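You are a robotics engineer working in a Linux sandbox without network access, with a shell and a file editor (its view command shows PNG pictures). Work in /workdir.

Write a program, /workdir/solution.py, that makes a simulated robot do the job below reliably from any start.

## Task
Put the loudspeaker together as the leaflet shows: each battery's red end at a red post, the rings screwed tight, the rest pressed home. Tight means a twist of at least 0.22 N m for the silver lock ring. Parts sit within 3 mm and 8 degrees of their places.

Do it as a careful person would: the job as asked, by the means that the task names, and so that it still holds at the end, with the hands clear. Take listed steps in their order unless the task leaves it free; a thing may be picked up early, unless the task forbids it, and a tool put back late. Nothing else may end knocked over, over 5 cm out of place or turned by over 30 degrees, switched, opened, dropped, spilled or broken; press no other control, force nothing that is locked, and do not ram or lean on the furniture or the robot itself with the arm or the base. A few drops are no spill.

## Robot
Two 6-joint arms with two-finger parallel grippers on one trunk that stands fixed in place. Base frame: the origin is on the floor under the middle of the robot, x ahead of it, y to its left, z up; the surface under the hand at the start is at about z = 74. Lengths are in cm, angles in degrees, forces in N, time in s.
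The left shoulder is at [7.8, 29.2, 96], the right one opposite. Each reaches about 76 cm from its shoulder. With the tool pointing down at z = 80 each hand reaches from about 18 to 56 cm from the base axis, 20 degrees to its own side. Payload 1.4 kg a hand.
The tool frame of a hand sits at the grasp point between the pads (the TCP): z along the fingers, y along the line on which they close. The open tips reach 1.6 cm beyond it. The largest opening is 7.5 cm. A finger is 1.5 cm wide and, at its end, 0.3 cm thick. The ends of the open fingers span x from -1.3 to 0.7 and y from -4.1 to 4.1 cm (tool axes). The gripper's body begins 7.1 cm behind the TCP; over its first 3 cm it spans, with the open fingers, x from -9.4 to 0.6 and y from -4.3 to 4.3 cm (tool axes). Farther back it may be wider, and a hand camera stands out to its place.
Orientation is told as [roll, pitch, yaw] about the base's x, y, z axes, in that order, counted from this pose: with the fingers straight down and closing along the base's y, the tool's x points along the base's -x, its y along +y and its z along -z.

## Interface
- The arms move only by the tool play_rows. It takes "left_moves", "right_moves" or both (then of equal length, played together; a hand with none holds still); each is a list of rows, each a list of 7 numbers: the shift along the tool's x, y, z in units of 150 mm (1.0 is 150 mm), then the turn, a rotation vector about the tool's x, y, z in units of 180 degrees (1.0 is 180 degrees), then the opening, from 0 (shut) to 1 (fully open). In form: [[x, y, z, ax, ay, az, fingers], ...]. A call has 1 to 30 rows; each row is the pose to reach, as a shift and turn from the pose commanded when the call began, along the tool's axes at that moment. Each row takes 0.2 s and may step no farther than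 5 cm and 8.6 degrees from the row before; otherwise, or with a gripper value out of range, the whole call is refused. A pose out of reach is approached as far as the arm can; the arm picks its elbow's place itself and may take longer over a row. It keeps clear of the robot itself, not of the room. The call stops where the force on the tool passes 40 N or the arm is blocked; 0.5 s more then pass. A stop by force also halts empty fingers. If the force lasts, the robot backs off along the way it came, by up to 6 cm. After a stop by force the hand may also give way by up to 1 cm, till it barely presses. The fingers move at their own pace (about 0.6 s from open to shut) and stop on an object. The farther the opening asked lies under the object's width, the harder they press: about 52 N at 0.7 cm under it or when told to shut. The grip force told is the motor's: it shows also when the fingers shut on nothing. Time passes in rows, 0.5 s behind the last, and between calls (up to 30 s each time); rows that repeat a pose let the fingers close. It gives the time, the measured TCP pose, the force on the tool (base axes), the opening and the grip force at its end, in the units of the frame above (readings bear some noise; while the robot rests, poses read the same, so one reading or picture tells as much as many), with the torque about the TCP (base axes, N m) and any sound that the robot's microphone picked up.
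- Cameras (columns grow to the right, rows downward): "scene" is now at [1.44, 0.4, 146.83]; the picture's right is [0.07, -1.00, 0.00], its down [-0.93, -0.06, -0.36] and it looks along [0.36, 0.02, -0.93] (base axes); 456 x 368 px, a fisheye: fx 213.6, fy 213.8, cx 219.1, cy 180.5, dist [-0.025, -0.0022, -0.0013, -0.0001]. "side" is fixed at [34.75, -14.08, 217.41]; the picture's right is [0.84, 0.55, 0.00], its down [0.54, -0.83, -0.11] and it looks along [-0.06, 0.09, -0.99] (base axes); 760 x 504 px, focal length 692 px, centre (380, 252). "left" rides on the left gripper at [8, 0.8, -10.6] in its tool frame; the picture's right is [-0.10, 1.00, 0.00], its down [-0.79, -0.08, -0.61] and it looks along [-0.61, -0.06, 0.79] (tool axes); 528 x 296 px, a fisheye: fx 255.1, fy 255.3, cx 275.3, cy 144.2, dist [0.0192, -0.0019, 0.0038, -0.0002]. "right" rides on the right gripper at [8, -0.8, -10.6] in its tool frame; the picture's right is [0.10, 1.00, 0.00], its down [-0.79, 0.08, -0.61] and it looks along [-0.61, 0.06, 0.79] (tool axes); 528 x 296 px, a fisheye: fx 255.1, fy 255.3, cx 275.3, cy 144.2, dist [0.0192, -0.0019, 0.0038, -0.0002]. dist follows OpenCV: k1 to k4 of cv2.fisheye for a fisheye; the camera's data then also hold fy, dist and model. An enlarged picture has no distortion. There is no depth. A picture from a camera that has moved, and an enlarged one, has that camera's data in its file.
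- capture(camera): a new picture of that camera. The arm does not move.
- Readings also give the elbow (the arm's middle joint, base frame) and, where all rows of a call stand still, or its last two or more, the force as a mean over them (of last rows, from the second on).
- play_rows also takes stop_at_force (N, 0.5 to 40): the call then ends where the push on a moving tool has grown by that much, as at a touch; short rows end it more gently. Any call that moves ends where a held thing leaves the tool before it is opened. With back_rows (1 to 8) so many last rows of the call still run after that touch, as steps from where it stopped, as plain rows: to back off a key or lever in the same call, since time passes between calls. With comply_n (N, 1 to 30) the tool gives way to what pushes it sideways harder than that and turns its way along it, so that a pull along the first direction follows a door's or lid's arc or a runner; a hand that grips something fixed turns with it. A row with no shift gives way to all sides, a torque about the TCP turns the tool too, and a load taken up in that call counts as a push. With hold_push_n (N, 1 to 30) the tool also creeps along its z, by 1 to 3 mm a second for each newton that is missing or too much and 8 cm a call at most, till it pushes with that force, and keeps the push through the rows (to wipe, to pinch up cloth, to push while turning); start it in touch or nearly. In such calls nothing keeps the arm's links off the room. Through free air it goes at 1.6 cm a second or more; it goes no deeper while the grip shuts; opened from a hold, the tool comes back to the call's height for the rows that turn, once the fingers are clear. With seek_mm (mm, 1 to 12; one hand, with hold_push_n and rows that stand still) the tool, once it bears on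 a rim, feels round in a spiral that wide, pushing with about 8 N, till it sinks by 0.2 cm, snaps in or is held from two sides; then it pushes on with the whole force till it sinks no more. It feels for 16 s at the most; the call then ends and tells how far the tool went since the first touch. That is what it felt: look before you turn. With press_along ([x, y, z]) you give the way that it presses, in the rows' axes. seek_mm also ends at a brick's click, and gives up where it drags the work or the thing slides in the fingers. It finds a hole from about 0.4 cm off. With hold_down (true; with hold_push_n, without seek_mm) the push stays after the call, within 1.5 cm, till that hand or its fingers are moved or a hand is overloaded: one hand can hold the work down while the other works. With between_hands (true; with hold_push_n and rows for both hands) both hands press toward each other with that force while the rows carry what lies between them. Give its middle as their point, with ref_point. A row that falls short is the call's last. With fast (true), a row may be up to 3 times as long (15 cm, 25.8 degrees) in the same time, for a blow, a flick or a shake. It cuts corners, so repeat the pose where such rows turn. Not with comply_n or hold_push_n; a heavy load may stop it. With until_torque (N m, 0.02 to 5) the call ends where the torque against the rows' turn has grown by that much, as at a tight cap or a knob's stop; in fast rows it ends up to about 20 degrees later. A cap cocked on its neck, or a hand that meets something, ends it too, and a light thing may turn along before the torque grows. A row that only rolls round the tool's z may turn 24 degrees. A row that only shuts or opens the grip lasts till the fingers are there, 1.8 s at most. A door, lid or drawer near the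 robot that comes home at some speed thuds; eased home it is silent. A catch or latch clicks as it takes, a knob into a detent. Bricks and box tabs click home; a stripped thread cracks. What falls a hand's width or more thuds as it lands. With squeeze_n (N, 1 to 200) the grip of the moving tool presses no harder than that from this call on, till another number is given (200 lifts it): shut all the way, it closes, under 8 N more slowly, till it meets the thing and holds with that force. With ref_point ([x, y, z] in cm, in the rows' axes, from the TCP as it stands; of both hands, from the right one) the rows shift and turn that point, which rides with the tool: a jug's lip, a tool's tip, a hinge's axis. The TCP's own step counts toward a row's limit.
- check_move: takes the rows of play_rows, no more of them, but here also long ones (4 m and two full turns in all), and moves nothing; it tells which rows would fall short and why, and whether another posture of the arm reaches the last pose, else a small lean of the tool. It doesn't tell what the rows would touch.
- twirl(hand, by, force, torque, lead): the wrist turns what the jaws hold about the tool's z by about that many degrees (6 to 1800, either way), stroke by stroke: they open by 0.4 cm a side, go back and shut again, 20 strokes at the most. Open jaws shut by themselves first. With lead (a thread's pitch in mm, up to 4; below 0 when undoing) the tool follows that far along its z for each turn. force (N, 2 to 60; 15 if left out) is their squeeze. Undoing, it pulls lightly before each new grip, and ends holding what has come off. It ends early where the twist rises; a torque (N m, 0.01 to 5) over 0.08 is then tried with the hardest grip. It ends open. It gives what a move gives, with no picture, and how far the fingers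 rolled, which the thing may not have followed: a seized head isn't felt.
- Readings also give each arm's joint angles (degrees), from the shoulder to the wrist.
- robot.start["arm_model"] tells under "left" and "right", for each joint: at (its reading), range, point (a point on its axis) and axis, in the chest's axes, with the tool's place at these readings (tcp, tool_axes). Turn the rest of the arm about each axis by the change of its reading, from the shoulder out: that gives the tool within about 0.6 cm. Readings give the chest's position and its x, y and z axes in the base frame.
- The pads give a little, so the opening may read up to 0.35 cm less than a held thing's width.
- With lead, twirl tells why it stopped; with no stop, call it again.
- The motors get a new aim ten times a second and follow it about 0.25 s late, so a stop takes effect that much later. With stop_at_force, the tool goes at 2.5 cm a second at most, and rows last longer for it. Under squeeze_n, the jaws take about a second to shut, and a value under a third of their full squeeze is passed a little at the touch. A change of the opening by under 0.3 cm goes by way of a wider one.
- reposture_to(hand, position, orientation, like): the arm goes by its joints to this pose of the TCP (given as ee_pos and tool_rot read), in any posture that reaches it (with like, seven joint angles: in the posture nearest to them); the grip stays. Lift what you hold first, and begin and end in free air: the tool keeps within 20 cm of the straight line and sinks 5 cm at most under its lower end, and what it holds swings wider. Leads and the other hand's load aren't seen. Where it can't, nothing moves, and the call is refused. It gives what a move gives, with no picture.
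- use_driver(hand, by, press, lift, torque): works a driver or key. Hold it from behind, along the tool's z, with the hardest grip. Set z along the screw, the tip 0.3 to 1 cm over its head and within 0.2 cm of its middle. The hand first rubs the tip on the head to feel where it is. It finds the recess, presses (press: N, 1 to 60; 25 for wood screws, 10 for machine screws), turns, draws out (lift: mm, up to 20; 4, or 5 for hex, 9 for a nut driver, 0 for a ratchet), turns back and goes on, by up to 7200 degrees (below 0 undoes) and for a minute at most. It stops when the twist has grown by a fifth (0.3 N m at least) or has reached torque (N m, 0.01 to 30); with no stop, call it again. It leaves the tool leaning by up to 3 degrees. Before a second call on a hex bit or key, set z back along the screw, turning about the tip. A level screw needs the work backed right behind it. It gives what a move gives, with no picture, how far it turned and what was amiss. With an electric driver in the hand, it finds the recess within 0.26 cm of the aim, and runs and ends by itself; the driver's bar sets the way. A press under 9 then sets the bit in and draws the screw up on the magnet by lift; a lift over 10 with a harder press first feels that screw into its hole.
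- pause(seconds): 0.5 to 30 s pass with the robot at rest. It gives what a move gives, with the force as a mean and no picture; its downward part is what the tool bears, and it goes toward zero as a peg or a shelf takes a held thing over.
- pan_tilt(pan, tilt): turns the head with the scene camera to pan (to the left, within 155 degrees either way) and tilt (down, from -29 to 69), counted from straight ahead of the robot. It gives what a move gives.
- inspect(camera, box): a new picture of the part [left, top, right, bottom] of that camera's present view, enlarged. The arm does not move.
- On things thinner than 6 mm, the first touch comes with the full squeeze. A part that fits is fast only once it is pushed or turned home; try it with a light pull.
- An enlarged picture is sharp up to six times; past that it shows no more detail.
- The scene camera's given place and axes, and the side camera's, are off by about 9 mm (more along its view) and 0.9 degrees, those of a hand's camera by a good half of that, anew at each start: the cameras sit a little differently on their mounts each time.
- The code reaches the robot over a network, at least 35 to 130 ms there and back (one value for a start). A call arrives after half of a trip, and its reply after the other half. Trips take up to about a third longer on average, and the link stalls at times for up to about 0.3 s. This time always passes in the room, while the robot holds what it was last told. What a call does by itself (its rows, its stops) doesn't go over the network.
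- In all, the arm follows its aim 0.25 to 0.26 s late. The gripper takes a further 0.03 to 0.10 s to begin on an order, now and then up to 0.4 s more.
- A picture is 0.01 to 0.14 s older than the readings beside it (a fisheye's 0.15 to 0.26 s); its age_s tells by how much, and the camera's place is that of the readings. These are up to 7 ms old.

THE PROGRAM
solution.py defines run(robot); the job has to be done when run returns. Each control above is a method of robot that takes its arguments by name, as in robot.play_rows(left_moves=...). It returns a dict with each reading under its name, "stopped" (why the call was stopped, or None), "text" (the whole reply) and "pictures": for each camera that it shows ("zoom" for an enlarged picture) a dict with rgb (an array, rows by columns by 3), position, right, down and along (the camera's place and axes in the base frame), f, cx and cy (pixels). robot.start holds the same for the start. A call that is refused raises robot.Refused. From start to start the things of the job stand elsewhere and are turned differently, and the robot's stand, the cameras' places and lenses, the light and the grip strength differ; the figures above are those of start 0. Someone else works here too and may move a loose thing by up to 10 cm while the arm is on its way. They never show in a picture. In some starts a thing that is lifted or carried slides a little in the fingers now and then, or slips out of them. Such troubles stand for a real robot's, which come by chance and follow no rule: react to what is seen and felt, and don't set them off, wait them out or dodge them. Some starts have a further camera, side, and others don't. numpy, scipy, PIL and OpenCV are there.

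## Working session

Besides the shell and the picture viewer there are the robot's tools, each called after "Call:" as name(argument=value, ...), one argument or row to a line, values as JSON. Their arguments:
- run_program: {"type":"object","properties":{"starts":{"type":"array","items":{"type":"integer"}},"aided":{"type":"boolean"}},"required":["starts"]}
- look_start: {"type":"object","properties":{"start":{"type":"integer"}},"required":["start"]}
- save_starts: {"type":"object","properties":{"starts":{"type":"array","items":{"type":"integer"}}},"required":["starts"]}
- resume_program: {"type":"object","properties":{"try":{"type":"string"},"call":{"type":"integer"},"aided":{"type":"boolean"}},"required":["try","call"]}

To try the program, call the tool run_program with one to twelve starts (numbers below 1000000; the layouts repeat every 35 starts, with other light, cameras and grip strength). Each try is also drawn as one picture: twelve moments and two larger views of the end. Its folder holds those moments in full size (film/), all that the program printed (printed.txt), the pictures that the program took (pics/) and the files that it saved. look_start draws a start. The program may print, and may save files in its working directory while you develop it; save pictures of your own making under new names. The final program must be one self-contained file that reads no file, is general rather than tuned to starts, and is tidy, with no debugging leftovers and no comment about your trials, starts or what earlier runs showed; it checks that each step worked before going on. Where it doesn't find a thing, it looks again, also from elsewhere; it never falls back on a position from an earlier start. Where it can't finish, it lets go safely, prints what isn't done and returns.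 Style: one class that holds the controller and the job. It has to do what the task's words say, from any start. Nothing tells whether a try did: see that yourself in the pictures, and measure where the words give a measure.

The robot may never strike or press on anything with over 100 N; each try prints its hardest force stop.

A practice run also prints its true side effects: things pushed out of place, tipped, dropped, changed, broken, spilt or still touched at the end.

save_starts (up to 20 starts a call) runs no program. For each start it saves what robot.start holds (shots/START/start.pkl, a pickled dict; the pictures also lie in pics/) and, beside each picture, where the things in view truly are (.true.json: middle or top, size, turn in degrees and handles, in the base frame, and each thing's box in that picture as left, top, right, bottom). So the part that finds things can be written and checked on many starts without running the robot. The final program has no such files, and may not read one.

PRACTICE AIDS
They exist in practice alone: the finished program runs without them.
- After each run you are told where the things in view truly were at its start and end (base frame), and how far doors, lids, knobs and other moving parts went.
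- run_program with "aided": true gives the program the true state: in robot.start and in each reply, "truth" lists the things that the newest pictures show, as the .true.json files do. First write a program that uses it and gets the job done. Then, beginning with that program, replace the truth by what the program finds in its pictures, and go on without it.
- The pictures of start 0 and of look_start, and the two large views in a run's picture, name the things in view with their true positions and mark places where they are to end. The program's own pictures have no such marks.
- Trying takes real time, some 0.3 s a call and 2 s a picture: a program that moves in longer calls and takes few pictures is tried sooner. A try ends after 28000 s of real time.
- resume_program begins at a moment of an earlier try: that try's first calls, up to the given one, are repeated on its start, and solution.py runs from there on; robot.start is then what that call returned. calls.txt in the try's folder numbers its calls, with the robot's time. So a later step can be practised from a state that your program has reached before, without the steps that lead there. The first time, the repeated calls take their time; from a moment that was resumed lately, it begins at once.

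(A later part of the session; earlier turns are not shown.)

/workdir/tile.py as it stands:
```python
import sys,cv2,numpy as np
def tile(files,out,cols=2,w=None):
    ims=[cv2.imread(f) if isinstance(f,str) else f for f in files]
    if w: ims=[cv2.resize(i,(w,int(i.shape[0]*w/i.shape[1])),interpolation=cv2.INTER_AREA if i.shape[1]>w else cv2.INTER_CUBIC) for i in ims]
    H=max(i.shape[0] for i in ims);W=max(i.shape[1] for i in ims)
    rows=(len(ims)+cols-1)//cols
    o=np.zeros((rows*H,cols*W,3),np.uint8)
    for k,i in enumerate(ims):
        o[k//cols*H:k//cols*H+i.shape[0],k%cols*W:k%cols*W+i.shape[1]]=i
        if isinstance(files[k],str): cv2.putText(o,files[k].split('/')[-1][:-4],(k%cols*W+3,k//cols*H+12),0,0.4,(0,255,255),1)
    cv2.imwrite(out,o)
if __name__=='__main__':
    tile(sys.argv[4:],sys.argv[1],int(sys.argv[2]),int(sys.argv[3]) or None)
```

```bash
cd /workdir; cat src/70_job.py; cat src/55_survey.py
```

```text
    # ------------------------------------------------------------ the job

    def prepare(self):
        """Clears the view, finds the case and the parts, and calibrates the arms."""
        for arm in self.arms:
            self.park(arm)
        self.find_case()
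        case, views = self.case.pose, self.bench_views()
        self.ground = ground_map(case, leaflet_foot(views, case))
        self.steps = [(kind, case @ seat) for kind, spec in PARTS.items() for seat in spec.seats]
        self.steps = [(kind, self.battery_seat(views[1], seat) if kind == 'battery' else seat) for kind, seat in self.steps]
        self.search_bench(views)
        self.remap()
        for arm in self.arms:
            self.calibrate(arm)

    def note_setback(self, setback):
        print(f'Setback: {setback}.')
        for arm in self.arms:
            arm.mishaps += [] if arm.parked else [true_tool(arm)]

    def fetch_early(self):
        """Lays those parts nearer that the growing assembly would shut off."""
        for attempt in range(7):
            behind = [thing for thing in self.things if not thing.seated and self.from_case(thing)[0] > 2]
            plans = [self.fetch_plan(thing) for thing in behind if self.shut_off_later(thing)]
            plan = min(plans, key=lambda plan: plan.cost, default=None)
            if not plan or not np.isfinite(plan.cost):
                return
            try:
                if self.pick(plan):
                    self.lay_down(plan.arm)
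            except TROUBLES as setback:
                self.note_setback(setback)
                self.clear_hands()
                self.doubted = self.doubted if attempt > 1 else []
                self.survey(plan.thing.kind)

    def done(self, kind, seat, reach=1.0):
        return any(thing.kind == kind and deviation(kind, thing.pose, seat)[0] < reach for thing in self.seated())

    def lying_in(self, kind, seat):
        """The part, if any, that is in a seat but not yet made fast."""
        return next((thing for thing in self.loose(kind) if nearly_seated(kind, thing.pose, seat)), None)

    def bring(self, kind, seat):
        """Takes a loose part, by stopovers if need be, to its seat and lets it go there."""
        for trip in range(6):
            plan = self.pick(self.choose(kind, seat))
            if not plan:
                continue
            too_deep = trip < 2 and lip_cost(kind, self.present_grasp(plan.arm))[0] > 11
            if plan.place is None or (plan.final and too_deep):
                self.lay_down(plan.arm)
            elif plan.final:
                self.insert(plan.arm, seat, plan.place)
                self.release(plan.arm)
                return plan.thing, plan.arm
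            else:
                self.put_down(plan.arm, plan.place)
        raise Setback(f'the {kind} cannot be brought to its place')

    def secure(self, thing, seat, arm, insist):
        """Presses or screws home a part that lies in its seat, and checks that it sits right.

        With `insist`, a part that is pressed home must also be heard to snap in.
        """
        kind, spec = thing.kind, PARTS[thing.kind]
        if kind != 'battery':
            seat = min(seat @ spec.spins, key=lambda spun: apart(spun, thing.pose)[1])
        if not arm:
            points = apply(seat, shape_of(kind).points)
            above = np.r_[points[:, :2].mean(0), points[:, 2].max() + 1.5]
            arm = self.hover(thing, seat, press(apply(inverse(seat), above), 4.0)).arm
        aside, high, tilt = self.measure_seated(arm, thing, seat)
        if not self.fastened and (aside > 0.6 or tilt > 20 or high > max(spec.entry, 0.5)):
            raise Misplaced(f'the {kind} is not in its place')
        if kind == 'ring' and not self.fastened:
            aside, high, tilt = self.measure_seated(self.screw_tight(thing, seat), thing, seat)
        for hard in False, True:
            for spot in spec.presses:
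                if not self.fastened:
                    aside, high, tilt = self.measure_seated(self.press_home(thing, seat, spot, hard), thing, seat)
        if not self.fastened and (aside > 0.28 or tilt > 6 or high > 0.25):
            raise Setback(f'the {kind} does not sit right')
        if not self.fastened and spec.presses:
            if insist:
                raise Setback(f'the {kind} has not snapped in')
            print(f'The {kind} sits in its place, but it was not heard to snap in.')
        thing.pose, thing.seated = seat, True
        self.remap()

    def let_go(self, arm):
        """Frees a hand after a setback.  A part that is in its seat stays there; another is laid down."""
        thing = arm.held
        self.ease(arm)
        if thing and arm.width < max(thing.width - 0.9, 0.15):
            self.forget(thing)
            arm.held = thing = None
        if thing:
            pose = true_tool(arm) @ thing.grip
            offs = [deviation(kind, pose, seat) for kind, seat in self.steps if kind == thing.kind]
            if any(aside < 0.4 and high < PARTS[thing.kind].snug for aside, high, _ in offs):
                return self.release(arm)
        elif not arm.parked:
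            self.set_jaws(arm, min(arm.width + 0.5, 7.5))
        if not arm.parked:
            self.withdraw(arm, 3.0)
        if thing:
            self.lay_down(arm)

    def clear_hands(self):
        """Empties and parks both arms, trying again if that is itself interrupted."""
        for arm in sorted(self.arms, key=lambda arm: arm.parked) * 3:
            try:
                if arm.held or not arm.parked:
                    self.let_go(arm)
                    self.park(arm)
            except TROUBLES as setback:
                print(f'While clearing the {arm.name} hand: {setback}.')

    def reopen_steps(self, kind, seat):
        """Marks for a new check the parts that only rest under a seat in which a try failed.  Tells whether there are any."""
        beneath = [thing for thing in self.seated() if thing.kind == RESTING_UNDER.get(kind)
                   and length((thing.pose - seat)[:2, 3]) < 1]
        for thing in beneath:
            thing.seated, thing.spread = False, covariance(0.25, 5)
        return bool(beneath)

    def fit_part(self, kind, seat):
        """One step of the leaflet.  After each setback it looks anew and tries again, or goes back to an earlier step."""
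        tries_in_seat, in_sight = 0, bool(self.loose(kind))
        self.doubted, self.twists, self.fastened, self.touched = [], [], False, False
        for attempt in range(14):
            if self.clock > PATIENCE:
                break
            try:
                if attempt or not in_sight:
                    self.clear_hands()
                if not in_sight and not self.lying_in(kind, seat):
                    self.survey(kind)
                if self.touched and self.loose(kind) and not self.on_case(kind) and self.reopen_steps(kind, seat):
                    return
                thing, arm = self.lying_in(kind, seat), None
                tries_in_seat += bool(thing)
                if not thing or (tries_in_seat % 2 == 0 and kind != 'ring' and not self.fastened):
                    thing, arm = self.bring(kind, seat)
                return self.secure(thing, seat, arm, insist=tries_in_seat < 4)
            except TROUBLES as setback:
                self.note_setback(setback)
                in_sight = isinstance(setback, Misplaced)
        raise Setback(f'giving up on the {kind}')

    def open_steps(self):
        return [(kind, seat) for kind, seat in self.steps if not self.done(kind, seat)]

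    def work_through(self):
        """Takes the leaflet's open steps in their order."""
        for _ in range(len(self.steps) + 10):
            if not self.open_steps():
                return
            kind, seat = self.open_steps()[0]
            self.fit_part(kind, seat)
            if self.done(kind, seat) and self.touched:
                for arm in self.arms:
                    arm.mishaps = []
        raise Setback('too many steps had to be done again')

    def inspect_speaker(self):
        """Checks with the head camera that all outer parts still sit in place.  Tells whether they do."""
        self.clear_hands()
        view, sound = self.head_view(self.case.pose[:3, 3], 14), True
        for thing in [thing for thing in self.things if thing.kind not in ('case', 'battery', 'board', 'woofer')]:
            edges_at = part_edges(thing.kind, thing.pose, [other for other in self.things if other is not thing])
            fit = fit_pose(view, edges_at, thing.pose, covariance(0.15, 2), 0.2, shape_of(thing.kind).middle)
            if fit.support < 0.35 and thing.kind not in ('baffle', 'ring'):
                self.forget(thing)
                sound = False
        return sound

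    def assemble(self):
        try:
            self.prepare()
            self.fetch_early()
            for _ in range(3):
                self.work_through()
                if self.inspect_speaker():
                    break
        except TROUBLES as setback:
            print(f'Stopping: {setback}.')
        self.clear_hands()
        undone = [kind for kind, _ in self.open_steps()] if self.steps else list(PARTS)
        print(f'Not done: {", ".join(undone)}.' if undone else 'The loudspeaker is assembled.')


def run(robot):
    Assembler(robot).assemble()

    # ------------------------------------------------------------ looking with the head

    def head_view(self, point, radius):
        """An enlarged picture round a point, with the robot's own platform masked."""
        head = self.head
        local = apply(inverse(head.correction @ view_of(head.lens).pose), point)
        box = zoom_box(head.lens, local, radius / length(local), 76)
        view = view_of(self.robot.inspect(camera='scene', box=box)['pictures']['zoom'])
        view.image *= head.gains
        view.pose = head.correction @ view.pose
        mask_convex(view, [head.platform], 3)
        return view

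    def find_case(self):
        """Finds the case, and corrects the head camera so that the case stands level on the mat."""
        self.note(self.robot.pan_tilt(pan=0, tilt=60))
        lens = self.robot.capture(camera='scene')['pictures']['scene']
        self.head = head = Record(lens=lens, correction=np.eye(4), gains=np.ones(3, np.float32), platform=PLATFORM)
        image, seen = plan_view([self.head_view((50, 0, MAT), 36)])
        dark = seen & (image.max(2) < 0.55 * np.median(image.max(2)[seen]))
        edges_at = edge_source([(shape_of('case'), np.eye(4))])
        for point in peaks(cv2.blur(dark.astype(np.float32), (int(22 / STEP), int(6 / STEP))), 3, 3):
            view, middle = self.head_view(point, 16), shift(point[0], point[1], MAT)
            guesses = [middle @ shift(0, 0, rise) @ turn(Z, yaw) for rise in (0, -2, 2) for yaw in range(-12, 13, 2)]
            spread = covariance((3, 3, 1.5), (0.9, 0.9, 6))
            fit = max((fit_pose(view, edges_at, guess, spread, 0.35, prior=middle) for guess in
                       search_pose(view, edges_at, guesses, (0, 0, 0), 13, 4, 0.15)[:4]), key=lambda fit: fit.merit)
            if fit.support > 0.65:
                pose = shift(*fit.pose[:2, 3], MAT) @ turn(Z, heading(fit.pose[:3, 0]))
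                head.correction, head.gains = pose @ inverse(fit.pose), balance(view, fit.pose)
                head.platform = platform_in(self.head_view((PLATFORM_FRONT, 0, PLATFORM_TOP), 25))
                self.case = new_thing('case', pose)
                self.things = [self.case]
                return
        raise Setback('the case is not found')

    def bench_views(self):
        return [self.head_view(apply(self.case.pose, (-6, y, 0)), 21) for y in (-30, 0, 30)]

    def missing(self, kind):
        return len(PARTS[kind].seats) - sum(thing.kind == kind for thing in self.things)

    def doubts(self, kind, place):
        """How often in this step a part was sought in vain at a place."""
        return sum(name == kind and length(point - place) < 2 for name, point in self.doubted)

    def on_bench(self, points):
        """Which points lie where a part can be."""
        ahead, aside, up = np.moveaxis(apply(inverse(self.case.pose), points), -1, 0)
        return (self.ground[cells_of(points)] < MAT + 4) & (ahead > TABLE_EDGE) & (np.abs(aside) < 48) & (up < 9)

    def search(self, views, kind, on_case=False):
        """Fits of the parts of a kind that some views show on the bench or on the case.

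        It counts against a fit that much of the part is hidden, but less so behind the platform's edge.
        """
        shape, heights = shape_of(kind), self.resting_heights()
        views = [seen_from(view, view.pose) for view in views]
        screens = [thing for thing in self.seated() if on_case and thing.kind != kind]
        for view in views:
            mask_convex(view, [apply(thing.pose, shape_of(thing.kind).specks) for thing in self.things
                               if not any(thing is screen for screen in screens)], 2)
        if on_case:
            places = apply(self.case.pose, [(0, y, 3.5) for y in np.arange(-10.5, 11, 3.5)])
        else:
            places = likely_places(views, kind, self.on_bench(PLAN_GRID))
        fits = []
        for rank, place in enumerate(places):
            view = max(views, key=lambda view: inset(view, place))
            if inset(view, place) > 0 and sum(fit.merit > 0.78 for fit in fits) < self.missing(kind):
                fit = recognise(view, kind, place, 2.8 if on_case else 1.0 + 0.4 * shape.radius, heights, screens)
                fit.middle = apply(fit.pose, shape.middle)
                fit.merit -= (0.08 if on_case else 0.015 * max(0, rank - 1)) + 0.6 * max(0.0, 0.45 - fit.share)
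                if PARTS[kind].marks and fit.middle[0] < PLATFORM_FRONT + 3 and 0.2 < fit.share < 0.7:
                    fit.merit += np.clip(0.62 - fit.merit, 0, 0.2)
                doubts = self.doubts(kind, fit.middle)
                fit.merit = max(fit.merit - 0.17 * doubts, 0.61 * (fit.merit > 0.76 and doubts < 3))
                fit.merit *= self.on_bench(fit.middle) and not self.done(kind, fit.pose, 1.6)
                twins = [other for other in fits if length(other.middle - fit.middle) < 2]
                fits = [other for other in fits if length(other.middle - fit.middle) >= 2]
                fits.append(max([fit, *twins], key=lambda fit: fit.merit))
        return fits

    def adopt(self, kind, fits, least=0.5, doubt=0.22):
        """Adds the best of some fits to the known things."""
        for fit in sorted(fits, key=lambda fit: -fit.merit)[:self.missing(kind)]:
            if fit.merit > least:
                self.things.append(new_thing(kind, fit.pose, lying_spread(kind, fit.pose, self.resting_heights(), doubt)))

    def search_bench(self, views, kinds=CLEAREST_FIRST, wanted=None):
        """Finds the missing parts on the bench; a wanted kind that may have been dropped also on the case."""
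        for kind in kinds:
            if self.missing(kind):
                fits = self.search(views, kind)
                if kind in self.handled & {wanted}:
                    fits += self.search([self.head_view(self.case.pose[:3, 3], 15)], kind, on_case=True)
                self.adopt(kind, fits)

    def still_there(self, views, thing):
        view = max(views, key=lambda view: inset(view, middle_of(thing)))
        edges_at = part_edges(thing.kind, thing.pose, [self.case])
        fit = fit_pose(view, edges_at, thing.pose, covariance(0.15, 2), 0.2, shape_of(thing.kind).middle)
        return judged(view, thing.kind, fit).merit > 0.6

    def out_of_sight(self, eye, thing):
        """Tells whether the assembly hides much of a loose part of which nothing has cast doubt."""
        return (self.from_case(thing)[0] > 3 and hidden_share(thing, self.seated(), eye) > 0.35
                and not self.doubts(thing.kind, middle_of(thing)))

    def survey(self, wanted):
        """Looks anew at where the loose parts lie, and ever harder for a wanted kind."""
        views = self.bench_views()
        kept = [thing for thing in self.things if thing.seated or self.out_of_sight(views[0].pose[:3, 3], thing)]
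        self.things = kept + [thing for thing in self.things if all(thing is not other for other in kept)
                              and thing.kind != wanted and self.still_there(views, thing)]
        self.search_bench(views, wanted=wanted)
        if not self.loose(wanted):
            self.things = kept
            self.search_bench(views, (wanted, *CLEAREST_FIRST))
        self.remap()
        if not self.loose(wanted):
            self.search_with_hands(wanted)
        if not self.loose(wanted):
            self.doubted = []

    def search_with_hands(self, kind):
        """Looks for a part from the arms' side, where the head may not see it."""
        for arm in self.arms:
            self.engage(arm)
            side = SIDES[arm.name]
            for ahead, aside in (-20, 30), (-20, 8), (0, 4), (2, 24):
                point = apply(self.case.pose, (ahead, aside * side, 0))
                bearing, tilt = heading(point - [6, 30 * side, 0]), np.interp(point[0], (22, 30, 45, 60), (-25, 0, 28, 40))
                place = max(point[0] - 3, 27 + arm.errors[BASE][0]), point[1], MAT + 15
                with suppress(Stopped):
                    self.travel(arm, self.raised(arm, shift(place) @ tool_attitude(bearing / 2, tilt), 0))
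                view = self.hand_view(arm, point, 20)
                view.pose = true_tool(arm) @ arm.mount
                self.adopt(kind, self.search([view], kind, ahead == 0 and kind in self.handled), 0.58, 0.7)
                if self.loose(kind):
                    self.remap()
                    return

    def forget(self, thing):
        self.things = [other for other in self.things if other is not thing]

    def seated(self):
        return [thing for thing in self.things if thing.seated]

    def loose(self, kind):
        return [thing for thing in self.things if thing.kind == kind and not thing.seated]

    def from_case(self, thing):
        return apply(inverse(self.case.pose), middle_of(thing))

    def on_case(self, kind):
        return [thing for thing in self.loose(kind) if np.all(np.abs(self.from_case(thing)[:2]) < [3, 12.5])]

    def battery_seat(self, view, seat):
        """A battery's seat, turned so that its red end points to the bay's red post."""
        middle = apply(seat, shape_of('battery').middle)
        red = colour_maps(view.image, False)[RED]
        post = box_corners((-0.4, 0.4), (-0.15, 0.15), (0.0, 0.5))
        ahead, behind = (sample(red, project(view, middle + way * 3.4 * seat[:3, 2] + filled(post, 0.1))[None]).mean()
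                         for way in (1, -1))
        return seat if ahead >= behind else shift(middle) @ turn(Z, 180) @ shift(-middle) @ seat

    def resting_heights(self):
        """The heights of the bench and the assembly, without their narrow ridges."""
        heights = self.ground.copy()
        for thing in self.seated():
            points = apply(thing.pose, shape_of(thing.kind).skin)
            np.maximum.at(heights, cells_of(points), points[:, 2])
        return -widened(-heights, 0.25)
```

```bash
cd /workdir; cat dev/brief.sh; ls runs/024_start71 | head -50; W=200 sh dev/brief.sh 024_start71 0 125 | head -120
```

```text
#!/bin/sh
# brief.sh RUN [from] [to] : condensed log ; X=regex to leave out
f=/workdir/runs/$1/log.txt
awk -v a=${2:-0} -v b=${3:-99999} '/^\[[0-9]/{n=substr($1,2)+0} n>=a && n<=b' $f | grep -v "${X:-fix_on_kit\|calibrate}" | sed 's/ [0-9]*s\]/]/; s/\([ []-*\)0\./\1./g; s/\(settle [0-9]*\) err \[\([^ ]* [^ ]* [^ ]*\).*/\1 \2/' | cut -c1-${W:-150}
calls.txt
f001.jpg
f002.jpg
f003.jpg
f004.jpg
f005.jpg
f006.jpg
f007.jpg
f008.jpg
f009.jpg
f010.jpg
f011.jpg
f012.jpg
f013.jpg
f014.jpg
f015.jpg
f016.jpg
f017.jpg
f018.jpg
f019.jpg
f020.jpg
f021.jpg
f022.jpg
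f023.jpg
f024.jpg
f025.jpg
f026.jpg
f027.jpg
f028.jpg
f029.jpg
f030.jpg
f031.jpg
f032.jpg
f033.jpg
f034.jpg
f035.jpg
f036.jpg
f037.jpg
f038.jpg
f039.jpg
f040.jpg
f041.jpg
f042.jpg
f043.jpg
f044.jpg
f045.jpg
f046.jpg
f047.jpg
f048.jpg
f049.jpg
[9] find_case #1 sup .85 m .85/4 [58.07 -.18 75.1] yaw .1 gains [.89 .9 1.01]
[12] search_bench missing [] 
[32] fix_on_thing #10 sup .85 m .84/17 bumper change [-.11 -.11 .12 1.55 .47 -.15] tilt 0 T-
[34] fix_on_thing #11 sup .94 m .86/1 bumper change [.03 -.01 -.02 .01 .16 -.03] tilt 0 T-
[34] settle 0 .03 -.03 -.18
[37] settle 2 -.03 -.03 -.06
[41] fix_in_hand #12 sup .91 m .90/1 bumper w 5.74 change [-.01 -.01 -.06 .09 4.81 -.05]
[41] pick right cost 7.8 w 5.8 STOPOVER from [10. -11.9 .5] tilt 0 pick lean 48 roll 0 yaw -20 place False
[43] settle 0 -.13 -.07 -.01
[44] bear 0N h .80 off [-.09 -.09] F [-4. -4. 3.]
[45] bear 0N h .55 off [.1 .01] F [-2. -2. 3.]
[46] bear 0N h .53 off [.34 .15] F [. -1. 3.]
[47] bear 2N h -.05 off [-.11 -.06] F [-1. -2. 5.]
[48] bear 2N h -.08 off [-.07 -.04] F [-1. -1. 6.]
[53] fix_on_thing #13 sup .96 m .95/2 bumper change [-.14 -.03 .16 .16 .12 -.17] tilt 0 T-
[53] put_down done at [-8.1 -17.8 -.] tilt 0 lean 52 roll -0 yaw -60
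[55] fix_on_thing #14 sup .77 m .77/8 tweeter change [-.06 .05 -.08 -.83 -.57 -.81] tilt 0 T-
[57] fix_on_thing #15 sup .90 m .66/1 tweeter change [-.04 -. . -.18 .19 -.09] tilt 0 T-
[58] settle 1 -.14 -.02 .07
[60] settle 1 -.01 .05 -.02
[64] fix_in_hand #16 sup .82 m .81/1 tweeter w 2.12 change [-.12 .01 -.02 -.03 -.43 .11]
[64] pick right cost 8.2 w 2.3 STOPOVER from [9.1 -3.7 -.1] tilt 0 pick lean 48 roll -0 yaw 21 place False
[69] settle 3 -.3 .02 -.18
[70] bear 0N h .73 off [.05 -.1] F [-6. -10. 2.]
[71] bear 0N h .89 off [-.06 .24] F [-. -1. 3.]
[72] bear 2N h .36 off [-.04 -.12] F [1. 1. 4.]
[73] bear 2N h .33 off [-.19 -.02] F [-. 1. 6.]
[78] fix_on_thing #17 sup .88 m .88/8 tweeter change [-.46 -.19 -.25 -.4 -.86 .39] tilt 1 T-
[78] put_down done at [-19. 24.2 -.] tilt 0 lean 47 roll -0 yaw 40
[81] fix_on_thing #18 sup .60 m .60/37 X
[81] pick X
[81] PRINT Setback: the tube is not where it was.
[88] search_bench missing ['tube'] 
[88] search_bench missing ['tube'] 
[90] survey tube [array([10.8, -1.6, -.2])] cpu 36
[94] fix_on_thing #19 sup .58 m .58/16 tube change [.18 -1.95 .5 -32. -9.27 -33.03] tilt 83 T-
[96] fix_on_thing #20 sup .67 m .67/7 tube change [.1 .06 .04 -.38 .25 .5] tilt 82 T-
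[96] settle 0 -.26 -.06 -.01
[103] settle 6 .45 .02 2.08
[105] pick X
[105] PRINT Setback: the grip on the tube missed.
[109] renew_command right after 14 moved [.02 .11 -.19 .48 . -.]
[114] search_bench missing [] 
[114] survey tube [array([1.4, -11.5, 1.3])] cpu 10
[114] ===== STEP 0 battery real 562 cpu 100
[114] choose left cost 11.6 w 1.8 final from [-17.8 8.5 1.] tilt 92 pick lean 10 roll 0 yaw -89 place lean 12 roll 10 yaw -90 cpu 1
[115] renew_command left after 13 moved [.3 -.08 -.05 -.09 . -.4]
[117] fix_on_thing #21 sup .69 m .69/23 battery change [.09 -.11 -.09 .33 -1.17 1.37] tilt 91 T-
[119] fix_on_thing #22 sup .67 m .66/8 battery change [-.06 -.09 -.02 .17 .37 -.22] tilt 91 T-
[119] settle 0 .06 .07 .26
[121] settle 1 -.03 . -.01
[125] fix_in_hand #23 sup .75 m .75/1 battery w 1.69 change [-.03 .06 -.04 -.13 -.69 -.32]
[125] pick left cost 13.1 w 1.8 final from [-17.9 8.6 1.] tilt 91 pick lean -1 roll -0 yaw -90 place lean 0 roll 20 yaw -90
```

```bash
cd /workdir; ls runs/024_start71 | grep -v '^f[0-9]' | head -40; cd runs/024_start71; python3 ../../tile.py /workdir/v.png 3 600 f001.jpg f004.jpg f018.jpg f019.jpg f020.jpg f012.jpg; grep -n "survey\|Setback\|choose.*tube\|STEP" log.txt | cut -c1-160 | tail -50
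```

```text
calls.txt
film
film.png
joints.txt
log.txt
pics
printed.txt
solution.py
state0.pkl
state1.pkl
state10.pkl
state11.pkl
state12.pkl
state2.pkl
state3.pkl
state4.pkl
state5.pkl
state6.pkl
state7.pkl
state8.pkl
state9.pkl
42:[81 177s] PRINT Setback: the tube is not where it was.
45:[90 221s] survey tube [array([10.8, -1.6, -0.2])] cpu 36
51:[105 258s] PRINT Setback: the grip on the tube missed.
54:[114 268s] survey tube [array([1.4, -11.5, 1.3])] cpu 10
55:[114 268s] ===== STEP 0 battery real 562 cpu 100
120:[216 427s] PRINT Setback: the case is not recognised.
129:[235 454s] survey battery [array([-7.7, 17.1, 0.9]), array([-23.7, -8.5, 0.5])] cpu 4
167:[286 526s] ===== STEP 1 battery real 1115 cpu 125
201:[333 604s] ===== STEP 2 board real 1287 cpu 133
222:[364 656s] PRINT Setback: the case is not recognised.
230:[382 680s] survey board [array([-7.7, 18.3, 2.])] cpu 5
254:[415 732s] ===== STEP 3 baffle real 1601 cpu 153
286:[466 804s] ===== STEP 4 woofer real 1846 cpu 162
313:[507 866s] ===== STEP 5 woofer real 2025 cpu 172
341:[550 929s] ===== STEP 6 ring real 2205 cpu 175
393:[647 1124s] ===== STEP 7 ring real 2901 cpu 191
438:[728 1307s] ===== STEP 8 grille real 3504 cpu 198
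473:[784 1389s] ===== STEP 9 grille real 3751 cpu 213
504:[828 1456s] ===== STEP 10 tweeter real 3932 cpu 218
541:[881 1527s] ===== STEP 11 tweeter real 4164 cpu 222
590:[963 1697s] ===== STEP 12 tube real 4607 cpu 282
597:[970 1748s] PRINT Setback: the tube is not where it was.
599:[978 1758s] survey tube [array([12.4, -2.8, -0.2])] cpu 12
603:[980 1777s] PRINT Setback: the tube is not where it was.
605:[988 1788s] survey tube [array([4.4, -9.2, 0.9])] cpu 12
607:[988 1788s] PRINT Setback: the tube cannot be gripped as it lies.
609:[992 1788s] survey tube [array([-1.6, 8.4, 7.2])] cpu 12
613:[994 1820s] PRINT Setback: the tube is not where it was.
615:[1002 1833s] survey tube [array([-18.1, -0.2, 1.8])] cpu 12
619:[1004 1874s] PRINT Setback: the tube is not where it was.
621:[1012 1886s] survey tube [array([-0.9, -8.6, 7.4])] cpu 12
625:[1015 1926s] PRINT Setback: the tube is not where it was.
627:[1023 1937s] survey tube [array([-1.2, 5.6, 7.4])] cpu 12
631:[1025 1954s] PRINT Setback: the tube is not where it was.
635:[1040 2008s] survey tube [array([7.2, 8.8, 1.])] cpu 35
639:[1042 2016s] PRINT Setback: the tube is not where it was.
642:[1061 2087s] survey tube [array([1.4, -31. , -0.1])] cpu 48
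646:[1063 2100s] PRINT Setback: the tube is not where it was.
651:[1084 2171s] survey tube [array([37.8, 32.8, -5.6])] cpu 44
653:[1084 2171s] PRINT Setback: the tube cannot be gripped as it lies.
656:[1103 2245s] survey tube [array([16.8, -21. , 0.8])] cpu 49
660:[1105 2280s] PRINT Setback: the tube is not where it was.
663:[1124 2353s] survey tube [array([27.9, 26.3, -0.2])] cpu 49
665:[1124 2353s] PRINT Setback: the tube cannot be gripped as it lies.
```

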